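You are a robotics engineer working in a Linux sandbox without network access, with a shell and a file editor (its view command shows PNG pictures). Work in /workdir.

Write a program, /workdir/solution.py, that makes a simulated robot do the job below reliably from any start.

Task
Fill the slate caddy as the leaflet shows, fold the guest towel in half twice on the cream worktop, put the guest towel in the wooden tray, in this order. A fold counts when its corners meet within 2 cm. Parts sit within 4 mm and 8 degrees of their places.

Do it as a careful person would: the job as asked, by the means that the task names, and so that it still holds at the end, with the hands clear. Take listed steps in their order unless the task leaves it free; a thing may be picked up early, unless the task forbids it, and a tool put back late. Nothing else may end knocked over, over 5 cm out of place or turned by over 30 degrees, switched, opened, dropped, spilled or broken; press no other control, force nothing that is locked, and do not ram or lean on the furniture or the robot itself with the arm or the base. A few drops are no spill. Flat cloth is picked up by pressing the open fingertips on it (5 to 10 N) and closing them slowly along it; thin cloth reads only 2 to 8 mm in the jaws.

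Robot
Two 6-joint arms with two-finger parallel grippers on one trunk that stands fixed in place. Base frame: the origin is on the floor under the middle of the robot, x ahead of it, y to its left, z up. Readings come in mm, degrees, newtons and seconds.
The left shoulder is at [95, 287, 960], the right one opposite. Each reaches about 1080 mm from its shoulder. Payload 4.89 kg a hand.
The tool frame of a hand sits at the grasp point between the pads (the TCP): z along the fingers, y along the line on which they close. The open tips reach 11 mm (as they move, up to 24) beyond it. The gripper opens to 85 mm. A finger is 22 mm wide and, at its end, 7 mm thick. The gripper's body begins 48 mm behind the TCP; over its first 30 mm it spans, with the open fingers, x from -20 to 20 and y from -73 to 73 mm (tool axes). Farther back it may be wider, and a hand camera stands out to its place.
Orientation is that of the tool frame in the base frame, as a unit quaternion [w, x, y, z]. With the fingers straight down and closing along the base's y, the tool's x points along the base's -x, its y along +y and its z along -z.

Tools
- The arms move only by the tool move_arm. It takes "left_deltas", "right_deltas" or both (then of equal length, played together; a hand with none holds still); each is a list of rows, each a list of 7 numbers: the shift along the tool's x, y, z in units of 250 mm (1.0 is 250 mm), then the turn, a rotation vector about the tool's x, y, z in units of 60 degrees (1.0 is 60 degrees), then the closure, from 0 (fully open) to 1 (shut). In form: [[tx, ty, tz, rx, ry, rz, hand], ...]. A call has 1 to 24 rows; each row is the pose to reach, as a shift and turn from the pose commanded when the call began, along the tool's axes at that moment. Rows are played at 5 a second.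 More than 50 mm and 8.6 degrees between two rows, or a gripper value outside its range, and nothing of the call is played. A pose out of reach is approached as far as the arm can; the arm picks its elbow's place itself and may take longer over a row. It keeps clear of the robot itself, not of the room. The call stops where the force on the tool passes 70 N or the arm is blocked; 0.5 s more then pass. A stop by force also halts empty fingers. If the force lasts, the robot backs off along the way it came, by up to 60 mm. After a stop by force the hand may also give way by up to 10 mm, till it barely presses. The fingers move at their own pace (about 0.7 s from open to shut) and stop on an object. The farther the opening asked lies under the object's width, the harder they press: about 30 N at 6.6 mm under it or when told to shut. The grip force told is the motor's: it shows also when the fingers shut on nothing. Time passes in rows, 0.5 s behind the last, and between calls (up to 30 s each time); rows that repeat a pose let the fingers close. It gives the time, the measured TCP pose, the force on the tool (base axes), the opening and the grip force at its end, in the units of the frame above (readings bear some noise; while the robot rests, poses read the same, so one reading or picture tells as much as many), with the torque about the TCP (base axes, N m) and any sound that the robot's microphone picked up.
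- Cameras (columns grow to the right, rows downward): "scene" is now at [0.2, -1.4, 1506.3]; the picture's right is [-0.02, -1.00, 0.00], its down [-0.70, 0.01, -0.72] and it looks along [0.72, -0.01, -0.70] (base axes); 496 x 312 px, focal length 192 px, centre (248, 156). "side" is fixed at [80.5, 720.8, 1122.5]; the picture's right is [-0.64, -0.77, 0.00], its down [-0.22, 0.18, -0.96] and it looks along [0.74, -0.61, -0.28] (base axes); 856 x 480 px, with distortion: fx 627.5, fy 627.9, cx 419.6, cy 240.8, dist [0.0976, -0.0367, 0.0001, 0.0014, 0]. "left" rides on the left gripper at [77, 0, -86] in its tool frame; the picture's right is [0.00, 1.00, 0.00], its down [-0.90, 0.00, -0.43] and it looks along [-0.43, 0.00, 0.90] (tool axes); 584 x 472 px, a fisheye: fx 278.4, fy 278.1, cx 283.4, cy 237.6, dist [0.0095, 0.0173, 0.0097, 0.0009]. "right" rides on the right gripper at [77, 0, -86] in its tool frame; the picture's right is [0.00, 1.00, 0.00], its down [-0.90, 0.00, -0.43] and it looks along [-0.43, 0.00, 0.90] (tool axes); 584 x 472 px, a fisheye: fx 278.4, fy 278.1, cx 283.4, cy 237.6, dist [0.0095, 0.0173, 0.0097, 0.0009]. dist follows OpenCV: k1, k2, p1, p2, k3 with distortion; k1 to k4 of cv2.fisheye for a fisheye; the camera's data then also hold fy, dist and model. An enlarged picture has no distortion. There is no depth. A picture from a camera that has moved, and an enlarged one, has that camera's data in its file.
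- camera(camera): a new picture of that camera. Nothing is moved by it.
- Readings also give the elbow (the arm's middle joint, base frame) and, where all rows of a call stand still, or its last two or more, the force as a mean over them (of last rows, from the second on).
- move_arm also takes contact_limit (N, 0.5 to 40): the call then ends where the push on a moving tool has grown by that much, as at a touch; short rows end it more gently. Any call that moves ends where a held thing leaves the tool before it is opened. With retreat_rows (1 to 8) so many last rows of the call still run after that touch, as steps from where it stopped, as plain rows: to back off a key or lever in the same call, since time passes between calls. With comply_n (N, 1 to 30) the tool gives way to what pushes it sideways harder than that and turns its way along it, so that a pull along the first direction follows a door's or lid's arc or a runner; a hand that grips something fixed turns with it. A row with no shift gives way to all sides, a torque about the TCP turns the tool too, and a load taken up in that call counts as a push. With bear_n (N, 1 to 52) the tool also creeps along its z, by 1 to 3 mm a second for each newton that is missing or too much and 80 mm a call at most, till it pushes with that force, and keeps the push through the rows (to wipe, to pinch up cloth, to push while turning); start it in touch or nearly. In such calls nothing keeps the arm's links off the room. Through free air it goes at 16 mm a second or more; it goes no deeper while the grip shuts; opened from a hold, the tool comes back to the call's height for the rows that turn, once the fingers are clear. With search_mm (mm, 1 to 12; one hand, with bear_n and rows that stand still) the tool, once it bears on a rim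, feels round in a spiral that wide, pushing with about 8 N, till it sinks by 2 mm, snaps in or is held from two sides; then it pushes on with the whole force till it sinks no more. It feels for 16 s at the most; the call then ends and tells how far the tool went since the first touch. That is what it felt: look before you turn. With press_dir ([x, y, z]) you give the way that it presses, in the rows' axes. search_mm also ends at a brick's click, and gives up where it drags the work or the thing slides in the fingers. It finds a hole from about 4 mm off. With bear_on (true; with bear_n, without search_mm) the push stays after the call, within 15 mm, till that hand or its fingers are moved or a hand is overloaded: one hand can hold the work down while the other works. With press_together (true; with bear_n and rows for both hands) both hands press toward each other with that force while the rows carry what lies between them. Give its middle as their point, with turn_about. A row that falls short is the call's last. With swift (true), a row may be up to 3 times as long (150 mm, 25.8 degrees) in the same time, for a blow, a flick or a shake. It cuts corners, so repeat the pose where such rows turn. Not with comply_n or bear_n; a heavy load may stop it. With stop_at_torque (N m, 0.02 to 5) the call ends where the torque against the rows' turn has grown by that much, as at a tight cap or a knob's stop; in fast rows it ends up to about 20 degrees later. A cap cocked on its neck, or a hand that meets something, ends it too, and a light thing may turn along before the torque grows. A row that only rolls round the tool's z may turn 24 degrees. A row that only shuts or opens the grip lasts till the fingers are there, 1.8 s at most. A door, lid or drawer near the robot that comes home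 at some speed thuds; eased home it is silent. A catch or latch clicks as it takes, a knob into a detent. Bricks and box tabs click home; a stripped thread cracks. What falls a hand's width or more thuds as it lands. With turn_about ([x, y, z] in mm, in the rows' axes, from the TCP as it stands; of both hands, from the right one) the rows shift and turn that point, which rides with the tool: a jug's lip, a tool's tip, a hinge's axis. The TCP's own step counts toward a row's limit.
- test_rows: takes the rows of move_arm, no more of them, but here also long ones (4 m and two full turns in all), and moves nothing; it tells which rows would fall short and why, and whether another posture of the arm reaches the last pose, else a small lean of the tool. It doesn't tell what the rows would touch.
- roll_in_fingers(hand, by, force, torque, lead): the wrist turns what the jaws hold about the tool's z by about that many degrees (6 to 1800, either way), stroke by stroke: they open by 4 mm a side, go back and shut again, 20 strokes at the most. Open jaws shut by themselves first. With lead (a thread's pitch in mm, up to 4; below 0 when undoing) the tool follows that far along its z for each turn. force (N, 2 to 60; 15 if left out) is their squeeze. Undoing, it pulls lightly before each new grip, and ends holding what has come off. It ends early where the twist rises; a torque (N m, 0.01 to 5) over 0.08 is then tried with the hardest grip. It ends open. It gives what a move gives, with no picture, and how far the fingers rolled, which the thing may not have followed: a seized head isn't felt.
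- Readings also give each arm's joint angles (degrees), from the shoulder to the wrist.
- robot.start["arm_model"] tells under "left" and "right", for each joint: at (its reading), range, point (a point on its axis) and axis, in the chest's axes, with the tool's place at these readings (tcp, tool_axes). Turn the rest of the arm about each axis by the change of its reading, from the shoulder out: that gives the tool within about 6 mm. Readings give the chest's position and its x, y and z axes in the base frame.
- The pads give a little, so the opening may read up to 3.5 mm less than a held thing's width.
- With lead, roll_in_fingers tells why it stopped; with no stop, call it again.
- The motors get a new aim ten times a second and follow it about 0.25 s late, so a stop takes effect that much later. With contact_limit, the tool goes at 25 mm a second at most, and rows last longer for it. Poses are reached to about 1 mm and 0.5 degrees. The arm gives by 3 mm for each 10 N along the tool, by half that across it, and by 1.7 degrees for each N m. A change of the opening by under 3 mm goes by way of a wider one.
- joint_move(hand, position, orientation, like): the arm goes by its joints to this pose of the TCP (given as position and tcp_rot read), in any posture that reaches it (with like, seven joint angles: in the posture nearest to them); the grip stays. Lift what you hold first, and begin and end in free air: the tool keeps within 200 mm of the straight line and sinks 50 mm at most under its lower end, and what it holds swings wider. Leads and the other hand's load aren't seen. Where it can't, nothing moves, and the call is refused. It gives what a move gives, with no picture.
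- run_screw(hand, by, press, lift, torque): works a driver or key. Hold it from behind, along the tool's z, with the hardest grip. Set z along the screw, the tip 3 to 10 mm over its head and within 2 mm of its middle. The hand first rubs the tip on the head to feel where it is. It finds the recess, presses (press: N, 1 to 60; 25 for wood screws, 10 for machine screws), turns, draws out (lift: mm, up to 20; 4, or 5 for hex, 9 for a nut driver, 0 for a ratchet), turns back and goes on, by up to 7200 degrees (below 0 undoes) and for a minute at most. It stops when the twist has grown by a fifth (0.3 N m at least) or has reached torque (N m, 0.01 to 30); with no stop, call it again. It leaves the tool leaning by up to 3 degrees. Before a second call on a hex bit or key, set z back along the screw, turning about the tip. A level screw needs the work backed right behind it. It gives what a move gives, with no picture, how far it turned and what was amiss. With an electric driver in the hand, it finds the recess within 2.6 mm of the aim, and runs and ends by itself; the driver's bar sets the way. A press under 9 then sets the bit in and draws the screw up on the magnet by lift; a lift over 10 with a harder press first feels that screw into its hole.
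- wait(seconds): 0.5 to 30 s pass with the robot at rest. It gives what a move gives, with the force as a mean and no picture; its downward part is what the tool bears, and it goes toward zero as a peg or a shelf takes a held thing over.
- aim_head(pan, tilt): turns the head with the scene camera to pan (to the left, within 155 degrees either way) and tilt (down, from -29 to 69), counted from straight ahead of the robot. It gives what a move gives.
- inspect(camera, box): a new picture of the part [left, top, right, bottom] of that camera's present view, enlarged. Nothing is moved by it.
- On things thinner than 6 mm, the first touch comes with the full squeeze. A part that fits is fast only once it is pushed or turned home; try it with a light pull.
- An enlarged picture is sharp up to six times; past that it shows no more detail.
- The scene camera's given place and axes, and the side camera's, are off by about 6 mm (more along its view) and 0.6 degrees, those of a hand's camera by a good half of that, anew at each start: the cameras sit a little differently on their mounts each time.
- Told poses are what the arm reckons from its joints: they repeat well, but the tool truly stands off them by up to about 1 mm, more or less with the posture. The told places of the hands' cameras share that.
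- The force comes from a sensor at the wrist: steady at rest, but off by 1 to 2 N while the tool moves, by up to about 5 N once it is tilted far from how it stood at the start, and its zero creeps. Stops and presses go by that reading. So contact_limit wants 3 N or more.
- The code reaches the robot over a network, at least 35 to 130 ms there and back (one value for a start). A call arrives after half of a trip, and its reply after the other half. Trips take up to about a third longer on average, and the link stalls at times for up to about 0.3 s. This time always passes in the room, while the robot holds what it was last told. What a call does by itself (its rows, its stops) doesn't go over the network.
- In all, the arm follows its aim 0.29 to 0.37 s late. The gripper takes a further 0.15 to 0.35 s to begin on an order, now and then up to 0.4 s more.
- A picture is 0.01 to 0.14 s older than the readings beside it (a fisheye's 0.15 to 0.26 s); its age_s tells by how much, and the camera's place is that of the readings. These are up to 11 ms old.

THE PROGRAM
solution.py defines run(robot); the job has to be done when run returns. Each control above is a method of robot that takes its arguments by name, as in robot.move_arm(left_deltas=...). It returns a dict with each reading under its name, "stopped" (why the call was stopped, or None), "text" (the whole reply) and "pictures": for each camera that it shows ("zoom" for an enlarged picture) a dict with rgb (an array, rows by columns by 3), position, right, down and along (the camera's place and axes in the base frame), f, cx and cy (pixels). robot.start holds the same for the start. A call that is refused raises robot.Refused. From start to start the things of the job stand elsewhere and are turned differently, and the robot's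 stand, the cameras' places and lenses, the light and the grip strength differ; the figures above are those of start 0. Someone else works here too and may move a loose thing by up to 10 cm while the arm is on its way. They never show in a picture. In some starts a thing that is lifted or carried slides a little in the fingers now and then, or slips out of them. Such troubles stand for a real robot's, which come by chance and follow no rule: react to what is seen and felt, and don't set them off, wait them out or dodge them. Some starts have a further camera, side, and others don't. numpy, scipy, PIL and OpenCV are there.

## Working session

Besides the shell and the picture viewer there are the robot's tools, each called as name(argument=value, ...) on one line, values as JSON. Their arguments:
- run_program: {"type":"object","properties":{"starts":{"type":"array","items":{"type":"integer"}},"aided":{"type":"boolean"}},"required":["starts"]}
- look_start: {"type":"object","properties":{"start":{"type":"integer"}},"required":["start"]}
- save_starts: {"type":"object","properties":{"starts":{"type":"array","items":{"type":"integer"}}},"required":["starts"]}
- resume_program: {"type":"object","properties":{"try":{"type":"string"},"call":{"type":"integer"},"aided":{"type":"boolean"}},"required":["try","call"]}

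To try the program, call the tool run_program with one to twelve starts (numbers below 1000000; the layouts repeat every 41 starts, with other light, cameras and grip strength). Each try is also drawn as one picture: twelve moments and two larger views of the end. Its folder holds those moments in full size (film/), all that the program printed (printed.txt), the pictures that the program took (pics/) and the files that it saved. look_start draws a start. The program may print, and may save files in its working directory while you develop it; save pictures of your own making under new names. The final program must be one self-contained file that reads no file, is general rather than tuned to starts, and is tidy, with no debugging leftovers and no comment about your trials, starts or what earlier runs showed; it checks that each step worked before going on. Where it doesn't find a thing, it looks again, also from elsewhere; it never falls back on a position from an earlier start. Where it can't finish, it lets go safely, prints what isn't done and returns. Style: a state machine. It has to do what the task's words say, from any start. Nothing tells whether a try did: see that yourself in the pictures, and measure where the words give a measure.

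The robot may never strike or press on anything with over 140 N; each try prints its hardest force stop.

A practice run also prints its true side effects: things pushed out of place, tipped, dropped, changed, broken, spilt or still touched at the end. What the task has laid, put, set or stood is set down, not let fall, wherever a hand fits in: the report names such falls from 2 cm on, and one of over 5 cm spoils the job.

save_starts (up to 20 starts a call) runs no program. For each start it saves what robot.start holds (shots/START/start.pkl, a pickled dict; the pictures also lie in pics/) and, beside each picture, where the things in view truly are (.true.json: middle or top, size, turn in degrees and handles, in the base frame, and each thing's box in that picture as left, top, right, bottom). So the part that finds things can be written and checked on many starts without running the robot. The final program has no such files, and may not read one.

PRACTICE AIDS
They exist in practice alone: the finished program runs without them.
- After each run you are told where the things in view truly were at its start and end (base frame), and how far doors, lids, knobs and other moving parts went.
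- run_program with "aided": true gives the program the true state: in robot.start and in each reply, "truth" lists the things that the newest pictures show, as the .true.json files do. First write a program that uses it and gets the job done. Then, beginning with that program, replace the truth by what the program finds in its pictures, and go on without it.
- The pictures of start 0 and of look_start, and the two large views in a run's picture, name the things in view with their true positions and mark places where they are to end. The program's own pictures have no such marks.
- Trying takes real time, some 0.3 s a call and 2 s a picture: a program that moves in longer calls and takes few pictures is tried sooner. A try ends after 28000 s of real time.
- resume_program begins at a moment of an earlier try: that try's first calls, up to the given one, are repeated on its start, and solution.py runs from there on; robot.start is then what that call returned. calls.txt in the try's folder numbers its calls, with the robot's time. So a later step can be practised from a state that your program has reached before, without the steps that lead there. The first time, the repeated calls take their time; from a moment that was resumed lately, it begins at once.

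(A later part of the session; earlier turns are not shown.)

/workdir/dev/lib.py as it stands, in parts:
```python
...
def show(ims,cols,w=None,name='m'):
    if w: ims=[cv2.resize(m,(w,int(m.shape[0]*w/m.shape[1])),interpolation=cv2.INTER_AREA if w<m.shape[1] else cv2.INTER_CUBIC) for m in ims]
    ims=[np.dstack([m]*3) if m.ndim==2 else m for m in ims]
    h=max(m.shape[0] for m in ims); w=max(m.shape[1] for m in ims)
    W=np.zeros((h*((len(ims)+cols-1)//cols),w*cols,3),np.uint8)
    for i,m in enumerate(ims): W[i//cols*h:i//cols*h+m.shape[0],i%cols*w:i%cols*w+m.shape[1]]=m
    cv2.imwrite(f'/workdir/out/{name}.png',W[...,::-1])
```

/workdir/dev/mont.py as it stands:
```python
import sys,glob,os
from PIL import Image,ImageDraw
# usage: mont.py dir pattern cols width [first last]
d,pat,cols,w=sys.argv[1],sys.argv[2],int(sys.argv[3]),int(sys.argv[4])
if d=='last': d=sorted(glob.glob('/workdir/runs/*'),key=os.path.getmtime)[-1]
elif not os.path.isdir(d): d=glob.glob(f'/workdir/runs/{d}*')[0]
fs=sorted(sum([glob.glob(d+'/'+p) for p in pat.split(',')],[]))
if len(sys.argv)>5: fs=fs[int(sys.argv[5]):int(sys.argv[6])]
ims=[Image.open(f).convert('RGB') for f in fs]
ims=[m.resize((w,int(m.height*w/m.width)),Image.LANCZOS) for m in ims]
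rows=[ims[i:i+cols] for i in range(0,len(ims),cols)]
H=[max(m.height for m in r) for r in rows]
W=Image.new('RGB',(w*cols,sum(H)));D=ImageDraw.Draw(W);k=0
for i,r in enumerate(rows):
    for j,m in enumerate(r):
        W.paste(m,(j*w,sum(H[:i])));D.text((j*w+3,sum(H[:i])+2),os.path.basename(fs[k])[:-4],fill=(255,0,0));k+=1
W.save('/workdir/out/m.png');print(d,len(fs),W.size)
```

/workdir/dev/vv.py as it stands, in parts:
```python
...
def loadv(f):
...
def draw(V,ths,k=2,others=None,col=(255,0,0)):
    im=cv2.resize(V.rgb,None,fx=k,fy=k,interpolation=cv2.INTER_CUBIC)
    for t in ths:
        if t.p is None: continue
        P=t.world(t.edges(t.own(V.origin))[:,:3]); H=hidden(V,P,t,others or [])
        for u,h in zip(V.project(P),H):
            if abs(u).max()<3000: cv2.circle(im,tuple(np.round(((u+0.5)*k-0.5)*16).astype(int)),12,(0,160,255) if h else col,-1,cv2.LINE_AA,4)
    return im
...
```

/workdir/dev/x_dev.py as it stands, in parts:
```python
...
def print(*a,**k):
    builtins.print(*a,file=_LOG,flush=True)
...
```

```bash
cd /workdir; sed -n '/plan shower gel/,$p' runs/025_start17/log.txt | cut -c1-170 | grep -v "loose\| caddy 1.00" | head -70; echo; grep -B12 -A22 "STATE stand_part" runs/025_start11/log.txt | cut -c1-170 | head -50
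```

```text
[90 130s] plan shower gel 0.01 lean [0.00 0.00] yaw 15.0
[92 134s] hover 0.91 moved 0.63 e[-0.89 0.19 0.00]
[92 134s] plan shower gel 0.01 lean [0.00 0.00] yaw 15.0
[95 140s] closed 27.5 [-0.60 -0.60 0.50] off [0.39 -0.19 0.00] e[-0.89 0.19 0.00]
[98 144s]  in hand [-1.26 0.06 -0.00 0.54] 0.86 0.55 err e[-2.04 0.14 1.71]
[100 146s]  in hand [-0.19 0.10 0.00 -0.05] 0.96 0.60 err e[-2.24 0.11 2.00] TILT1
[102 149s] down [-0.17 0.94 20.8] [-0.60 -0.10 0.30] e[-1.83 0.88 1.80]
[103 149s]  in hand [0.23 0.05 -0.00 -0.47] 0.96 0.62 err e[-1.46 0.89 0.99]
[106 154s] down [0.42 -0.53 1.50] [-0.40 -0.70 0.60] e[-1.33 -0.07 0.50]
[110 158s]  seated? shower gel [0.10 -0.00 0.63 0.07 0.04] 0.99 0.81 0.61 e[-1.14 1.03 0.63]
[110 158s] plan lotion 0.00 lean [0.00 0.00] yaw 15.0
[112 161s] hover 0.90 moved 1.34 e[-0.56 0.59 0.00]
[112 161s] plan lotion 0.00 lean [0.00 0.00] yaw 15.0
[115 167s] closed 28.0 [-0.50 0.50 0.60] off [-0.14 -0.39 -0.10] e[-0.56 0.59 -1.00]
[118 171s]  in hand [-0.02 0.02 -0.00 0.40] 0.85 0.58 err e[-0.54 -0.00 -0.60] TILT1
[120 173s]  in hand [-0.01 0.12 -0.00 0.00] 0.86 0.60 err e[-1.03 0.32 -0.20] TILT1
[122 177s] down [0.23 -0.13 0.10] [-0.30 -0.20 1.00] e[-0.93 0.22 -0.90] TILT1
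[126 181s]  seated? lotion [-0.01 -0.01 0.32 0.14 0.14] 0.94 0.81 0.58 e[-0.84 0.08 0.32]
[126 181s] plan conditioner 0.14 lean [0.00 0.00] yaw 45.0
[128 184s] hover 0.96 moved 0.65 e[-0.49 0.12 0.00]
[128 184s] plan conditioner 0.14 lean [0.00 0.00] yaw 45.0
[131 190s] closed 27.2 [-0.20 -0.30 0.10] off [0.69 0.48 -0.30] e[-0.49 0.12 -1.00]
[133 193s]   STOP stopped in row 2 (left hand): the held thing left the tool; the commanded pose is now the measured one
[133 193s] EXC Traceback (most recent call last):
  File "solution.py", line 1542, in run
    try: state=state()
               ~~~~~^^
  File "solution.py", line 1362, in carry_part
    self.travel({FILLER: within_reach(FILLER, self.over_seat(100))})
    ~~~~~~~~~~~^^^^^^^^^^^^^^^^^^^^^^^^^^^^^^^^^^^^^^^^^^^^^^^^^^^^^
  File "solution.py", line 1129, in travel
    raise Trouble("a hand was stopped on its way")
<run_path>.Trouble: a hand was stopped on its way

[133 193s] end 395.4

[110 148s] hover 0.95 moved 1.35 e[-0.29 -0.34 0.00]
[110 148s] plan conditioner 2.50 lean [10.00 -0.00] yaw -0.00
[113 154s] closed 27.7 [0.30 0.00 0.30] off [-0.51 -0.36 0.30] e[-0.29 -0.34 0.00]
[116 159s]    loose [0.90 0.13 0.13 0.72] 0.96 0.69
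[116 159s]  in hand [1.02 0.07 0.00 0.78] 0.95 0.69 err e[-0.59 -0.71 -0.71]
[116 159s]  caddy 1.00 moved 0.11 e[-0.61 -0.44 0.00] y-0.1
[118 161s]    loose [-0.32 0.00 -0.00 1.64] 0.92 0.81
[118 161s]  in hand [-0.28 0.00 0.00 1.49] 0.92 0.80 err e[-0.71 -0.12 -0.12]
[118 161s]  caddy 1.00 moved 0.26 e[-0.53 -0.19 0.00] y-0.1
[120 163s] down [-0.45 0.68 18.2] [0.60 0.00 -0.30] e[-0.95 -0.10 0.20] TILT2
[121 163s]    loose [-0.78 -0.13 -1.72 -0.12] 0.82 0.81
[121 163s]  in hand [-2.14 -0.05 -0.00 -2.52] 0.55 0.58 err e[-2.44 0.29 1.95] TILT2
[122 164s] STATE stand_part
[124 168s]    loose [2.25 -0.01 -1.67 0.47] 0.98 0.63
[124 168s]  in hand [0.73 0.01 0.00 -0.20] 0.95 0.60 err e[-1.75 -0.57 1.90] TILT1
[129 175s] STATE take_stock
[133 179s] track caddy 1.00 e[-0.13 -0.32 0.00] y-0.1
[133 179s]  part conditioner 0.92 e[0.58 -1.39 0.00]
[133 179s]  part shampoo 0.88 e[-0.48 -2.84 0.00]
[133 179s] plan conditioner 2.50 lean [9.99 0.49] yaw 2.79
[135 185s] hover 0.96 moved 1.38 e[-0.46 -0.48 0.00]
[135 185s] plan conditioner 2.50 lean [9.99 0.49] yaw 2.79
[138 191s] closed 27.7 [0.40 0.20 0.80] off [-0.14 0.08 0.10] e[-0.46 -0.48 -1.00]
[141 195s]    loose [0.73 0.06 -1.41 0.84] 0.96 0.69
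[141 195s]  in hand [-0.54 0.02 0.00 0.36] 0.96 0.65 err e[-1.44 -0.06 1.10]
[141 195s]  caddy 1.00 moved 0.37 e[-0.49 -0.35 0.00] y-0.2
[143 197s]    loose [0.72 0.08 -1.34 2.20] 0.91 0.76
[143 197s]  in hand [-0.35 0.06 0.00 0.19] 0.86 0.62 err e[-1.40 -0.23 1.50]
[143 197s]  caddy 1.00 moved 0.08 e[-0.47 -0.28 0.00] y-0.1
[145 200s] down [-0.39 0.12 1.80] [0.20 0.30 2.10] e[-1.88 0.29 0.80]
[149 204s]  caddy 1.00 moved 0.45 e[-0.30 -0.70 0.00] y-0.1
[149 204s]  seated? conditioner [0.11 -0.02 0.71 0.05 0.28] 0.92 0.65 0.65 e[-0.92 -0.20 0.71]
[149 204s] plan shampoo 5.01 lean [20.0 0.00] yaw 0.00
[151 207s] hover 0.97 moved 1.58 e[-0.23 -1.28 0.00]
[151 207s] plan shampoo 5.01 lean [20.0 -0.00] yaw -0.00
[154 213s] closed 27.7 [1.00 -0.20 1.90] off [0.03 -0.22 0.30] e[-0.23 -0.28 0.00]
[157 217s]    loose [0.30 -0.12 -0.58 0.12] 0.97 0.70
[157 217s]  in hand [-0.39 -0.05 0.00 -0.11] 0.96 0.68 err e[-0.68 -0.03 0.90]
[157 217s]  caddy 1.00 moved 0.51 e[-0.80 -0.72 0.00] y-0.1
[159 219s]    loose [0.02 0.06 1.06 0.63] 0.53 0.34
[159 219s]  in hand [-3.24 0.02 -0.00 -5.76] 0.72 0.58 err e[-2.46 -0.22 3.61]
[159 219s]  caddy 0.36 moved 0.57 e[-0.64 -0.18 0.00] y-0.2
[159 219s] STATE seek_caddy
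[163 223s] track caddy 1.00 e[1.22 -0.46 0.00] y-0.1
[163 223s] STATE stand_part
[165 226s]    loose [3.52 -0.04 -3.84 5.60] 0.97 0.70
[165 226s]  in hand [3.52 -0.04 -3.84 5.60] 0.97 0.70 err e[0.28 -0.40 -0.13] TILT6
[170 233s] STATE take_stock
[174 238s] track caddy 1.00 e[1.24 -0.45 0.00] y-0.1
[174 238s]  part shampoo 0.89 e[0.16 -2.14 0.00]
```

```bash
cd /workdir; for s in 1 12 13 9; do echo == $s; grep -E "^.{0,12}(plan| loose|  loose|   loose| in hand|down|closed|STATE| caddy 0)" runs/025_start$s/log.txt | awk '/plan/{p=$0; buf=""; next} {buf=buf"\n"$0} /down/{ split($0,a,"]"); n=split(a[2],b," "); if (b[n]+0>7) {print p buf; buf=""; p=""} }' | cut -c1-120 | head -42; done
```

```text
== 1
[69 92s] plan dental kit 1.42 lean [4.46 -2.26] yaw -26.9
[72 98s] closed 29.5 [0.70 0.10 0.10] off [-0.02 0.11 -0.10] e[-0.38 -0.01 -0.50] y0.1
[75 103s]    loose [1.34 0.06 0.02 0.68] 0.96 0.90
[75 103s]  in hand [1.35 0.01 0.00 0.67] 0.96 0.88 err e[0.58 -0.51 -0.51] y0.2
[77 105s]    loose [-0.02 0.16 -0.74 0.46] 0.93 0.88
[77 105s]  in hand [-0.96 0.01 -0.00 -0.07] 0.93 0.76 err e[-0.31 -0.22 0.60] y0.1
[79 107s] down [-0.71 0.41 19.9] [0.60 0.20 -0.10] e[-0.42 -0.30 0.40] y-0.3

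[80 107s]    loose [1.41 0.18 -1.22 0.39] 1.00 0.92
[80 107s]  in hand [-1.21 -0.14 -0.00 0.95] 0.99 0.76 err e[-1.72 0.32 0.52] y-0.3
[83 111s] down [0.06 -0.76 19.8] [0.30 0.70 0.90] e[-1.58 0.81 0.30] y0.0 TILT1

[84 111s]    loose [0.12 0.07 0.39 0.14] 0.99 0.79
[84 111s]  in hand [0.95 0.05 0.00 -0.01] 1.00 0.77 err e[-0.75 0.34 0.51] y0.0 TILT1
[87 114s] down [0.11 -0.23 20.1] [0.00 0.30 0.50] e[-0.77 0.52 0.60] y-0.5 TILT1
[113 150s] plan shower gel 0.14 lean [0.00 0.00] yaw 45.0
[116 156s] closed 27.5 [0.70 0.00 -0.30] off [0.18 0.09 -0.20] e[0.02 0.41 -1.00]
[119 160s]    loose [-0.19 0.16 0.19 0.26] 0.85 0.70
[119 160s]  in hand [-0.04 0.09 0.00 0.37] 0.85 0.69 err e[0.40 0.09 -0.50]
[121 162s]    loose [-2.37 -0.07 3.02 -0.80] 0.94 0.76
[121 162s]  in hand [-2.37 -0.07 3.02 -0.80] 0.94 0.76 err e[-1.74 0.64 1.88] TILT1
[123 165s] down [-0.03 0.48 21.1] [-1.00 0.60 -0.30] e[-2.16 0.93 2.11]
== 12
[73 117s] plan lotion 0.00 lean [0.00 0.00] yaw 15.0
[76 123s] closed 27.9 [-0.10 -0.30 0.20] off [-0.21 -0.52 -0.90] e[0.51 1.02 -1.00]
[79 127s]    loose [-0.08 0.11 1.10 0.64] 0.87 0.58
[79 127s]  in hand [0.66 0.04 0.00 0.89] 0.90 0.54 err e[1.13 -0.59 -1.21]
[81 129s]    loose [-2.88 -0.02 5.13 -1.02] 0.85 0.64
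[81 129s]  in hand [-2.88 -0.02 5.13 -1.02] 0.85 0.64 err e[-1.57 0.23 3.79] TILT1
[83 132s] down [-0.83 0.66 22.3] [-2.50 0.40 -0.40] e[-1.42 0.13 4.34] TILT1
[93 143s] plan conditioner 0.00 lean [0.00 0.00] yaw 15.0
[96 149s] closed 27.6 [0.10 1.00 0.00] off [0.35 0.25 -0.60] e[0.55 -0.05 -1.00]
[99 153s]    loose [-1.99 -0.13 3.79 0.09] 0.89 0.67
[99 153s]  in hand [-1.99 -0.13 3.79 0.09] 0.89 0.67 err e[-1.63 -0.15 1.90]
[101 155s]    loose [-0.74 0.13 0.85 -0.28] 0.91 0.69
[101 155s]  in hand [-0.13 0.08 0.00 0.18] 0.94 0.67 err e[-1.56 0.66 1.79]
[103 158s] down [-0.74 0.19 21.3] [-0.80 0.20 0.60] e[-1.90 0.77 2.29]
[113 170s] plan shampoo 0.00 lean [0.00 0.00] yaw 15.0
[116 176s] closed 27.6 [0.30 0.10 0.80] off [-0.23 -0.08 0.10] e[0.63 -0.02 -1.00]
[119 180s]    loose [-2.10 0.16 3.50 -0.49] 0.92 0.68
[119 180s]  in hand [-2.10 0.16 3.50 -0.49] 0.92 0.68 err e[-1.81 0.28 3.00]
[121 182s]    loose [-0.73 0.03 1.16 -0.40] 0.91 0.73
[121 182s]  in hand [0.03 0.03 0.00 0.08] 0.91 0.69 err e[-1.29 0.30 3.00]
[123 185s] down [-1.35 0.12 21.5] [-2.20 0.90 -0.90] e[-1.16 0.79 2.51] TILT1

[124 185s]    loose [-0.24 -0.06 3.06 -0.52] 0.93 0.72
[124 185s]  in hand [1.74 -0.03 0.00 1.48] 0.84 0.68 err e[-0.80 0.54 1.00] TILT1
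[127 188s] down [-0.76 -0.26 21.3] [-1.00 0.10 0.70] e[0.19 0.51 1.29] TILT1

[128 188s]    loose [-1.30 -0.03 1.64 -1.08] 0.92 0.69
[128 188s]  in hand [-0.13 0.01 0.00 0.21] 0.91 0.59 err e[0.01 0.55 0.00] TILT1
[131 192s] down [0.24 -0.08 20.3] [-0.10 0.40 -0.60] e[-0.21 0.04 0.29] TILT2
== 13
[63 90s] plan soap 0.55 lean [0.00 0.00] yaw 101.2
[66 96s] closed 45.9 [0.80 0.40 -0.30] off [-0.11 0.09 -0.40] e[0.41 0.41 0.00] y0.2
[69 102s]    loose [2.78 0.37 -7.34 1.37] 0.98 0.90
[69 102s]  in hand [2.78 0.37 -7.34 1.37] 0.98 0.90 err e[2.01 0.33 -1.89] y-0.4 TILT1
[71 104s]    loose [0.16 -0.03 0.70 -0.05] 0.98 0.89
[71 104s]  in hand [0.72 0.07 0.00 0.14] 0.99 0.87 err e[2.65 -0.39 -2.65] y-0.4 TILT2
[73 107s] down [-0.01 -0.11 17.7] [0.90 0.20 0.40] e[2.35 -0.38 -2.35] y-0.3 TILT2

[74 107s]    loose [-1.11 -0.19 -0.82 0.60] 0.95 0.93
[74 107s]  in hand [-1.82 -0.04 -0.00 0.73] 0.94 0.85 err e[0.19 -0.30 -0.01] y-0.3 TILT2
[77 111s] down [0.07 0.41 19.4] [0.70 -0.10 1.00] e[0.12 0.19 0.41] y-0.4 TILT3

[78 111s]    loose [0.67 -0.09 -1.81 0.09] 0.96 0.92
[78 111s]  in hand [-1.05 0.03 -0.00 1.18] 0.93 0.69 err e[-1.46 0.31 0.99] y-0.4 TILT3
[81 114s] down [0.16 0.42 19.8] [0.60 0.30 0.20] e[-0.79 0.43 0.80] y0.1 TILT4
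== 9
[85 115s] plan soap 0.19 lean [0.00 0.00] yaw 57.8
[88 122s] closed 45.8 [0.70 0.90 0.40] off [-0.41 0.09 0.00] e[0.31 -0.69 0.00] y-0.2
[91 126s]    loose [2.42 -0.44 -0.86 1.61] 0.92 0.91
[91 126s]  in hand [1.70 -0.14 -0.00 1.27] 0.88 0.75 err e[0.71 -1.01 -0.73] y0.5
[93 128s]    loose [0.25 -0.42 -0.25 0.68] 0.90 0.83
[93 128s]  in hand [-0.05 -0.05 0.00 0.93] 0.90 0.77 err e[-0.07 -0.81 -0.32] y0.6 TILT1
[95 131s] down [-0.08 0.05 19.5] [0.30 1.10 0.60] e[0.24 -0.85 -0.50] y0.9 TILT2

[96 131s]    loose [-0.44 -0.03 -0.24 -0.15] 0.95 0.87
[96 131s]  in hand [-0.71 -0.01 -0.00 0.04] 0.94 0.87 err e[-0.48 -0.84 -0.00] y0.9 TILT2
[99 135s] down [0.25 0.18 19.8] [0.40 1.10 -0.10] e[-0.63 -0.74 -0.20] y0.9 TILT2

[100 135s]    loose [0.41 0.03 0.03 -0.30] 0.95 0.86
[100 135s]  in hand [0.42 0.01 0.00 -0.28] 0.94 0.86 err e[-0.10 -0.74 0.01] y0.9 TILT2
[103 138s] down [-0.45 -0.43 20.0] [0.40 1.20 0.80] e[-0.16 -1.15 0.01] y0.4 TILT2
```

```bash
cd /workdir; cat > /tmp/a.py <<'EOF'
from vv import *
import glob
ims=[]
for f in sorted(glob.glob('/workdir/runs/025_start11/v*.pkl')):
    v,T,d=loadv(f)
    if d['n'] in(157,159): print(f,d['tag'],d['n'],d['aim']['left'],d['truth']['mini shampoo']); ims.append(draw(v,[T['caddy'],T['shampoo']],others=T.values()))
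for f in sorted(glob.glob('/workdir/runs/025_start12/v*.pkl')):
    v,T,d=loadv(f)
    if d['n'] in(79,99): 
        n=d['tag'][7:]; im=draw(v,[T[n]],k=5,others=T.values()); ims.append(im[850:2000,700:2120])
show(ims,2,900)
EOF
dev/py /tmp/a.py; sed -n 157,160p runs/025_start11/calls.txt | cut -c1-300
```

```text
/workdir/runs/025_start11/v025.pkl insert shampoo 157 {'p': array([979.7, 100.9, 901.9]), 'yaw': -16.68778316806618, 'lean': array([19.05870065, -5.7039426 ]), 'gap': 27.7} {'name': 'mini shampoo', 'centre': [980.0, 101.0, 885.0], 'size': [28.0, 28.0, 81.0], 'yaw': 176.0, 'tilt': 0, 'foot_top_z': [845.0, 926.0]}
/workdir/runs/025_start11/v026.pkl insert shampoo 159 {'p': array([978.5, 101.2, 835.9]), 'yaw': -17.16507258333839, 'lean': array([19.02485009, -5.89934961]), 'gap': 27.1} {'name': 'mini shampoo', 'centre': [979.0, 102.0, 816.0], 'size': [28.0, 28.0, 81.0], 'yaw': 174.0, 'tilt': 0, 'foot_top_z': [775.0, 856.0]}
157 217.3 s camera
158 219.1 s move_arm
159 219.2 s camera
160 223.3 s move_arm
```

View /workdir/out/m.png

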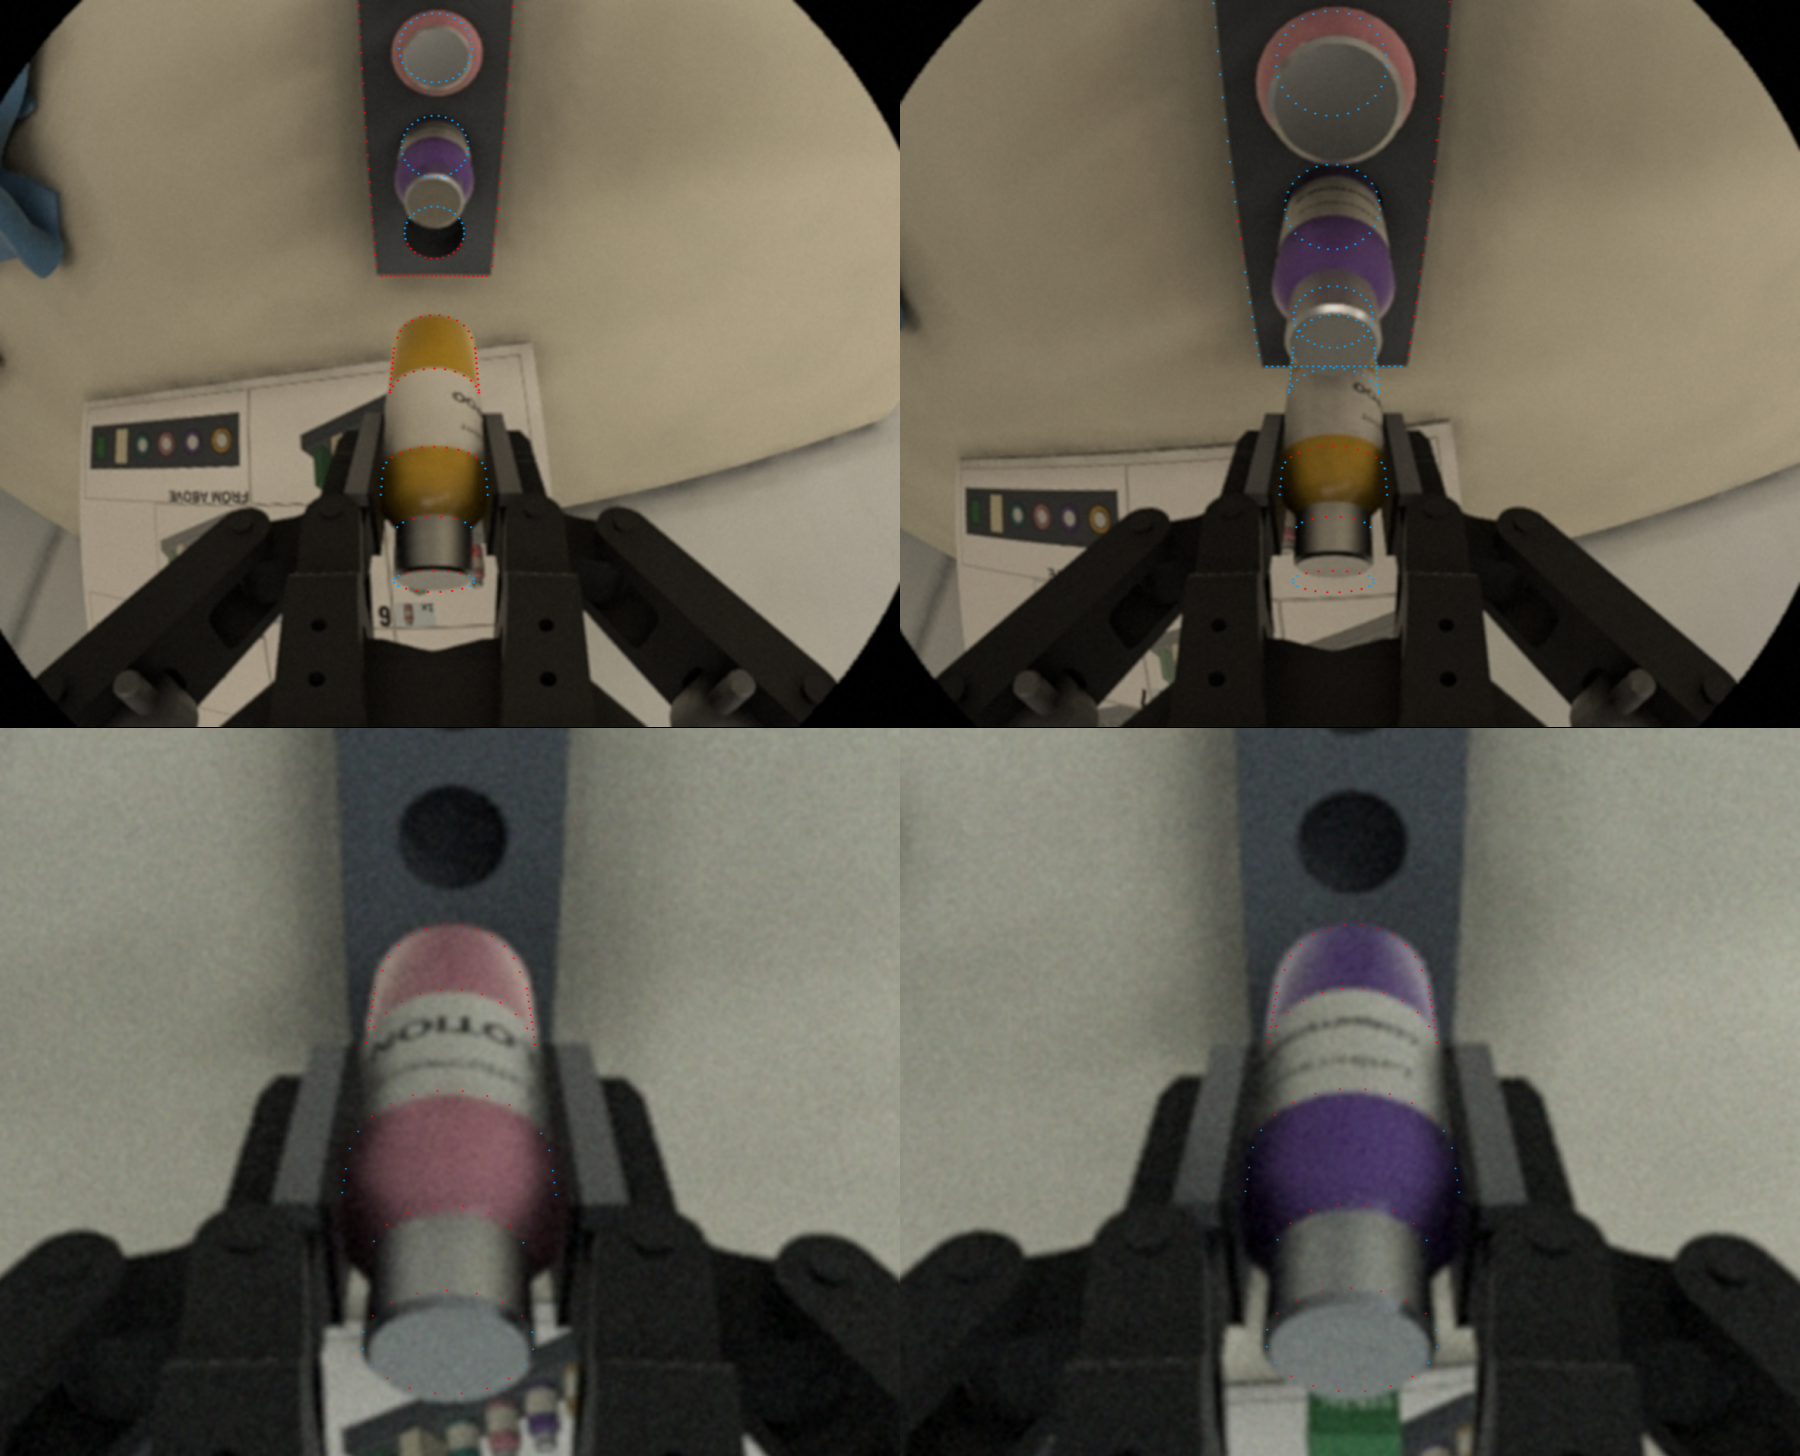

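```bash
cd /workdir; tail -5 runs/025_start17/calls.txt; cat runs/025_start17/printed.txt | tail -5; ls runs/025_start17/film; python3 dev/mont.py 025_start17 'film/*' 2 900 10 14; grep -h -E "loose \[[^ ]+ [^ ]+ -([3-9]|[0-9][0-9])" runs/025_*/log.txt; grep -c -E "loose \[[^ ]+ [^ ]+ -([3-9]|[0-9][0-9])" runs/025_*/log.txt; grep -h "hover" runs/025_*/log.txt | awk '{if ($6>4) print}'
```

```text
129 185.7 s move_arm
130 188.8 s move_arm
131 190.4 s move_arm
132 191.9 s move_arm
133 192.9 s move_arm
00_0s.png
01_6s.png
02_29s.png
03_39s.png
04_66s.png
05_77s.png
06_97s.png
07_109s.png
08_134s.png
09_149s.png
10_177s.png
11_193s.png
/workdir/runs/025_start17 2 (1800, 562)
[165 226s]    loose [3.52 -0.04 -3.84 5.60] 0.97 0.70
[69 102s]    loose [2.78 0.37 -7.34 1.37] 0.98 0.90
[124 182s]    loose [-0.38 -0.00 -3.69 0.48] 0.92 0.67
[81 116s]    loose [1.84 0.06 -3.18 0.58] 0.96 0.68
[170 235s]    loose [-0.43 -0.20 -5.19 -3.31] 0.91 0.57
runs/025_start1/log.txt:0
runs/025_start10/log.txt:0
runs/025_start11/log.txt:1
runs/025_start12/log.txt:0
runs/025_start13/log.txt:1
runs/025_start16/log.txt:1
runs/025_start17/log.txt:0
runs/025_start3/log.txt:0
runs/025_start4/log.txt:1
runs/025_start5/log.txt:0
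runs/025_start6/log.txt:0
runs/025_start9/log.txt:1
```

View /workdir/out/m.png

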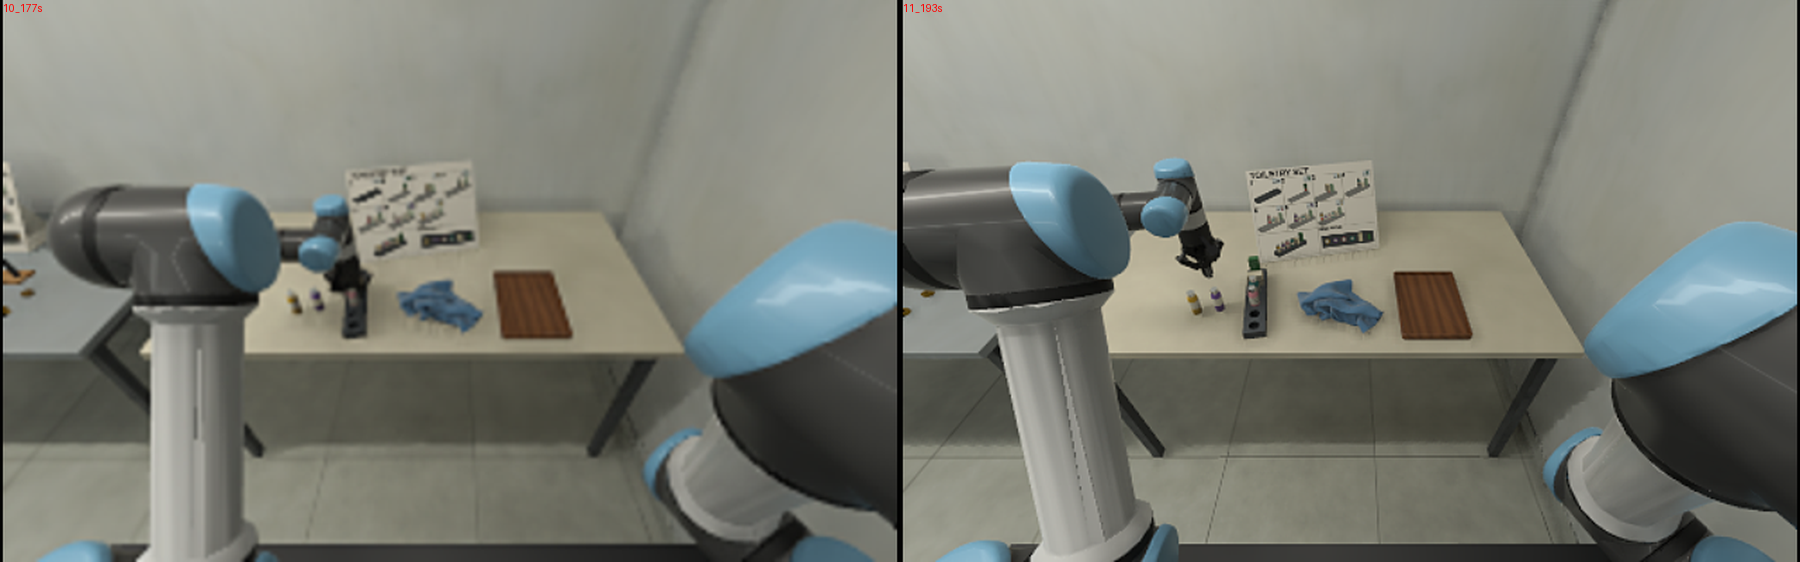

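```bash
cd /workdir; for s in 1 9 5 13 11; do echo == $s; grep -E "coarse|cal |front|leaflet" runs/025_start$s/log.txt | cut -c1-150; done; grep -h "seated?" runs/025_*/log.txt | awk '{print $(NF-6),$(NF-5),$(NF-4),$(NF-3)}' | tail -0; for s in 1 3 9 16; do tail -8 runs/025_start$s/log.txt | cut -c1-130; done; grep -h " part " runs/025_*/log.txt | awk '{for(i=1;i<=NF;i++) if($i ~ /^[01]\.[0-9][0-9]$/){ if($i<0.8) print; break}}'
```

```text
== 1
[6 5s] coarse caddy 1.00 e[3.39 2.24 0.00] y0.3
[6 5s] coarse tray 1.00 @[778.2 -431.3 751.0]
[18 23s] cal left [0.46 -1.30 5.99 -0.14 0.02 -0.01] [1.00 1.00 1.00 1.00] e[0.97 0.01 0.00] y-0.9
[18 23s] cal right [0.92 -1.40 -1.37 -0.09 0.06 0.03] [1.00 1.00 1.00 1.00] e[-0.09 -1.53 0.00] y0.0
[18 23s] front 595.7
[22 29s] cal head [-17.4 106.3 -75.4 5.11 0.79 0.08] [0.41 0.56 0.03]
[28 32s] coarse caddy 1.00 e[3.38 2.28 0.00] y0.3
[28 32s] coarse tray 1.00 e[8.18 3.78 0.00] y0.6
[40 50s] cal left [-0.55 -1.45 5.79 -0.16 0.35 -0.40] [1.00 1.00 1.00 1.00] e[0.83 0.20 0.00] y-0.4
[40 50s] cal right [1.38 -1.74 -1.41 -0.14 0.05 -0.14] [1.00 1.00 1.00 1.00] e[-0.15 -1.33 0.00] y0.1
[40 50s] front 595.6
[44 56s] cal head [-17.9 108.1 -69.9 5.20 0.72 0.06] [0.42 0.57 0.04]
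[50 59s] coarse caddy 1.00 e[3.38 2.24 0.00] y0.3
[50 59s] coarse tray 1.00 e[8.20 3.76 0.00] y0.6
[62 78s] cal left [-0.20 -2.20 5.82 -0.33 0.21 -0.19] [1.00 1.00 1.00 1.00] e[0.85 0.13 0.00] y-0.7
[62 78s] cal right [0.99 -1.61 -1.36 -0.13 0.07 0.06] [1.00 1.00 1.00 1.00] e[-0.02 -1.33 0.00] y-0.0
[62 78s] front 595.7
[66 83s] cal head [-4.39 -8.96 -7.56 -0.57 0.39 0.37] [1.00 1.00 1.00]
[67 83s] leaflet 1.00 e[-1.27 -0.06 -0.50] y0.3 [shower gel lotion conditioner shampoo] [1.00 1.00 1.00 0.99]
== 9
[6 5s] coarse caddy 1.00 e[-6.27 2.08 0.00] y0.1
[6 5s] coarse tray 1.00 e[-7.34 4.23 0.00] y-0.2
[18 24s] cal left [1.28 -0.64 0.60 0.23 0.13 -0.24] [1.00 1.00 1.00 1.00] e[0.03 -0.81 0.00] y0.7
[18 24s] cal right [0.46 1.07 2.02 -0.17 -0.09 -0.12] [1.00 1.00 1.00 0.99] e[0.59 -0.18 0.00] y-0.1
[18 24s] front 596.2
[22 29s] cal head [-25.2 106.4 -67.1 5.60 1.33 -0.48] [0.25 0.66 0.13]
[28 33s] coarse caddy 1.00 e[-6.20 1.94 0.00] y-0.0
[28 33s] coarse tray 1.00 e[-7.27 4.22 0.00] y-0.2
[40 51s] cal left [0.83 -0.34 0.91 0.31 0.22 -0.21] [1.00 1.00 1.00 1.00] e[-0.01 -0.87 0.00] y0.7
[40 51s] cal right [0.35 0.92 2.05 -0.19 -0.04 -0.21] [1.00 1.00 1.00 1.00] e[0.64 -0.04 0.00] y0.1
[40 51s] front 596.3
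[44 57s] cal head [-22.0 109.4 -65.7 5.75 1.14 -0.45] [0.22 0.64 0.14]
[50 60s] coarse caddy 1.00 e[-6.14 2.10 0.00] y0.1
[50 60s] coarse tray 1.00 e[-7.26 6.48 0.00] y0.1
[62 78s] cal left [0.20 -0.98 0.68 0.16 0.31 -0.20] [1.00 1.00 1.00 1.00] e[0.10 -0.91 0.00] y0.7
[62 78s] cal right [0.20 0.85 1.90 -0.19 -0.00 -0.32] [1.00 1.00 1.00 1.00] e[0.72 -0.14 0.00] y0.2
[62 78s] front 596.2
[66 84s] cal head [12.5 6.14 -1.02 0.63 -0.42 -0.19] [1.00 1.00 1.00]
[67 84s] leaflet 1.00 e[0.22 0.60 -0.50] y-0.1 [shower gel lotion conditioner shampoo] [1.00 1.00 1.00 0.99]
== 5
[6 5s] coarse caddy 1.00 e[11.1 -1.39 0.00] y-0.2
[6 5s] coarse tray 1.00 e[8.51 -5.23 0.00] y-0.2
[18 24s] cal left [5.55 -0.94 -4.48 0.18 0.15 -0.10] [1.00 1.00 1.00 1.00] e[-0.70 -0.71 0.00] y0.1
[18 24s] cal right [0.41 -0.61 5.31 -0.23 0.08 -0.06] [1.00 1.00 1.00 1.00] e[1.04 0.46 0.00] y0.3
[18 24s] front 596.5
[22 29s] cal head [-26.4 108.5 -71.9 5.00 1.07 -0.61] [0.27 0.84 0.17]
[28 33s] coarse caddy 1.00 e[11.1 -1.41 0.00] y-0.2
[28 33s] coarse tray 1.00 e[8.48 -5.24 0.00] y-0.2
[40 51s] cal left [5.61 -0.52 -4.39 0.26 0.19 -0.15] [0.99 1.00 1.00 1.00] e[-0.82 -0.64 0.00] y0.2
[40 51s] cal right [0.23 -0.53 5.25 -0.23 0.08 0.09] [1.00 1.00 1.00 1.00] e[1.00 0.51 0.00] y0.2
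[40 51s] front 596.6
[44 56s] cal head [-1.82 1.18 2.96 -0.32 -0.06 -0.24] [1.00 1.00 1.00]
[45 56s] leaflet 1.00 e[-2.86 0.26 -0.50] y0.6 [shower gel lotion conditioner shampoo] [1.00 1.00 1.00 0.99]
== 13
[6 5s] coarse caddy 1.00 e[1.77 3.61 0.00] y0.7
[6 5s] coarse tray 1.00 e[3.10 6.29 0.00] y0.1
[18 23s] cal left [1.72 1.87 -4.79 -0.21 -0.53 0.20] [1.00 1.00 1.00 1.00] e[0.37 -0.10 0.00] y0.4
[18 23s] cal right [-0.51 -0.36 5.12 0.05 -0.02 -0.20] [1.00 1.00 1.00 1.00] e[-0.84 0.24 0.00] y0.1
[18 23s] front 595.1
[22 29s] cal head [-37.2 122.8 -52.2 6.10 2.12 -0.25] [0.47 0.88 0.20]
[28 32s] coarse caddy 1.00 e[1.73 3.61 0.00] y0.7
[28 32s] coarse tray 1.00 e[3.12 6.30 0.00] y0.1
[40 50s] cal left [1.31 1.79 -4.68 -0.20 -0.38 -0.07] [1.00 1.00 1.00 1.00] e[0.27 0.16 0.00] y0.7
[40 50s] cal right [0.43 -0.16 5.18 0.08 -0.19 -0.18] [1.00 1.00 1.00 1.00] e[-0.87 0.40 0.00] y-0.0
[40 50s] front 595.0
[44 55s] cal head [6.57 -1.43 -9.19 -0.13 -0.02 0.05] [1.00 1.00 1.00]
[45 55s] leaflet 1.00 e[-0.31 0.25 -0.50] y-0.5 [shower gel lotion conditioner shampoo] [1.00 1.00 1.00 0.99]
== 11
[6 5s] coarse caddy 1.00 e[7.84 1.44 0.00] y-0.2
[6 5s] coarse tray 1.00 @[825.3 -436.4 751.0]
[18 23s] cal left [0.75 0.35 2.03 0.02 0.17 0.06] [1.00 1.00 1.00 1.00] e[-0.57 -0.56 0.00] y-0.1
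[18 23s] cal right [1.24 2.36 -5.89 0.20 0.14 0.04] [1.00 1.00 1.00 1.00] e[-0.14 0.58 0.00] y0.2
[18 23s] front 645.4
[22 29s] cal head [0.05 -2.98 2.43 -0.41 0.04 -0.08] [1.00 1.00 1.00]
[23 29s] leaflet 0.99 e[-2.02 0.09 -0.50] y0.1 [shower gel lotion conditioner shampoo] [1.00 1.00 1.00 0.99]
[183 246s] track caddy 1.00 e[2.20 0.08 0.00] y-0.6
[183 246s]  seated? dental kit [-0.01 0.07 -0.88 -0.39 -0.16] 0.82 0.69 0.91 e[1.65 0.33 -0.38] y0.4
[183 246s]  seated? soap [-0.04 0.02 -1.44 -0.10 -0.24] 0.79 0.47 0.86 e[2.42 0.12 -1.44] y-0.6
[183 246s]  seated? shower gel [-0.00 0.09 0.07 -0.43 -0.19] 0.83 0.56 0.59 e[0.81 -0.04 0.07]
[183 246s]  seated? lotion [0.01 -0.06 0.03 0.16 -0.02] 0.90 0.60 0.66 e[1.46 0.43 0.03]
[183 246s]  seated? conditioner [0.01 -0.01 0.21 -0.17 0.05] 0.90 0.60 0.68 e[1.02 0.74 0.21]
[183 246s]  seated? shampoo [0.03 -0.11 -0.10 0.44 0.10] 0.92 0.71 0.73 e[1.58 0.25 -0.10]
[183 246s] end 494.1
[127 192s] track caddy 1.00 e[0.61 0.73 0.00] y-0.1
[127 192s]  seated? dental kit [-0.00 -0.04 -0.79 0.33 -0.07] 0.88 0.59 0.95 e[1.27 0.55 -0.29] y-0.1
[127 192s]  seated? soap [0.00 -0.07 0.01 -0.00 -0.06] 0.96 0.47 0.90 e[0.41 1.04 0.01] y-0.1
[127 192s]  seated? shower gel [-0.00 -0.05 -0.32 0.26 -0.09] 0.79 0.41 0.48 e[-0.52 0.93 -0.32]
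[127 192s]  seated? lotion [-0.01 -0.01 -0.37 -0.11 -0.06] 0.93 0.41 0.45 e[0.61 0.36 -0.37]
[127 192s]  seated? conditioner [-0.01 0.13 0.05 -0.56 -0.04] 0.91 0.42 0.52 e[-0.26 -0.06 0.05]
[127 192s]  seated? shampoo [0.01 0.02 0.13 -0.11 -0.04] 0.94 0.71 0.70 e[-0.14 -0.35 0.13]
[127 192s] end 406.3
[180 248s] track caddy 1.00 e[0.65 -1.48 0.00] y0.9
[180 248s]  seated? dental kit [-0.02 0.02 -1.09 0.08 -0.08] 0.92 0.73 0.87 e[0.59 -2.32 -0.59] y-0.1
[180 248s]  seated? soap [0.04 -0.22 -0.90 0.62 -0.08] 0.87 0.47 0.90 e[0.66 -1.74 -0.90] y0.9
[180 248s]  seated? shower gel [-0.00 -0.04 -0.98 0.26 -0.12] 0.85 0.53 0.70 e[0.56 -1.27 -0.98]
[180 248s]  seated? lotion [0.01 -0.04 -0.33 0.24 -0.04] 0.73 0.46 0.55 e[-0.38 -1.13 -0.33]
[180 248s]  seated? conditioner [-0.01 -0.03 -1.01 0.21 -0.17] 0.93 0.45 0.56 e[0.51 0.03 -1.01]
[180 248s]  seated? shampoo [-0.01 0.05 -0.02 -0.10 -0.08] 0.88 0.45 0.56 e[-0.44 -0.53 -0.02]
[180 248s] end 539.5
[136 197s] track caddy 1.00 e[1.38 -0.72 0.00] y-0.2
[136 197s]  seated? dental kit [0.00 -0.03 -1.07 -0.01 -0.03] 0.87 0.73 0.92 e[1.77 -0.08 -0.57] y-0.2
[136 197s]  seated? soap [-0.04 0.03 -1.08 -0.18 -0.21] 0.82 0.50 0.85 e[1.05 -0.25 -1.08] y-0.2
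[136 197s]  seated? shower gel [-0.03 0.05 -0.69 -0.18 -0.26] 0.91 0.59 0.65 e[1.44 -0.04 -0.69]
[136 197s]  seated? lotion [0.03 -0.10 -0.61 0.34 0.04] 0.84 0.53 0.55 e[1.15 -0.56 -0.62]
[136 197s]  seated? conditioner [-0.02 -0.01 -0.96 -0.03 -0.18] 0.82 0.50 0.51 e[1.39 -0.21 -0.96]
[136 197s]  seated? shampoo [-0.03 0.09 -0.41 -0.17 -0.14] 0.75 0.50 0.51 e[0.84 -1.02 -0.41]
[136 197s] end 392.2
[67 83s]  part shampoo 0.64 e[0.80 -0.27 0.00]
[23 29s]  part soap 0.77 e[-0.40 -1.40 0.00] y0.3
[23 28s]  part soap 0.79 e[0.24 -0.71 0.00] y-1.2
[23 31s]  part soap 0.78 e[0.71 0.56 0.00] y-4.0
```

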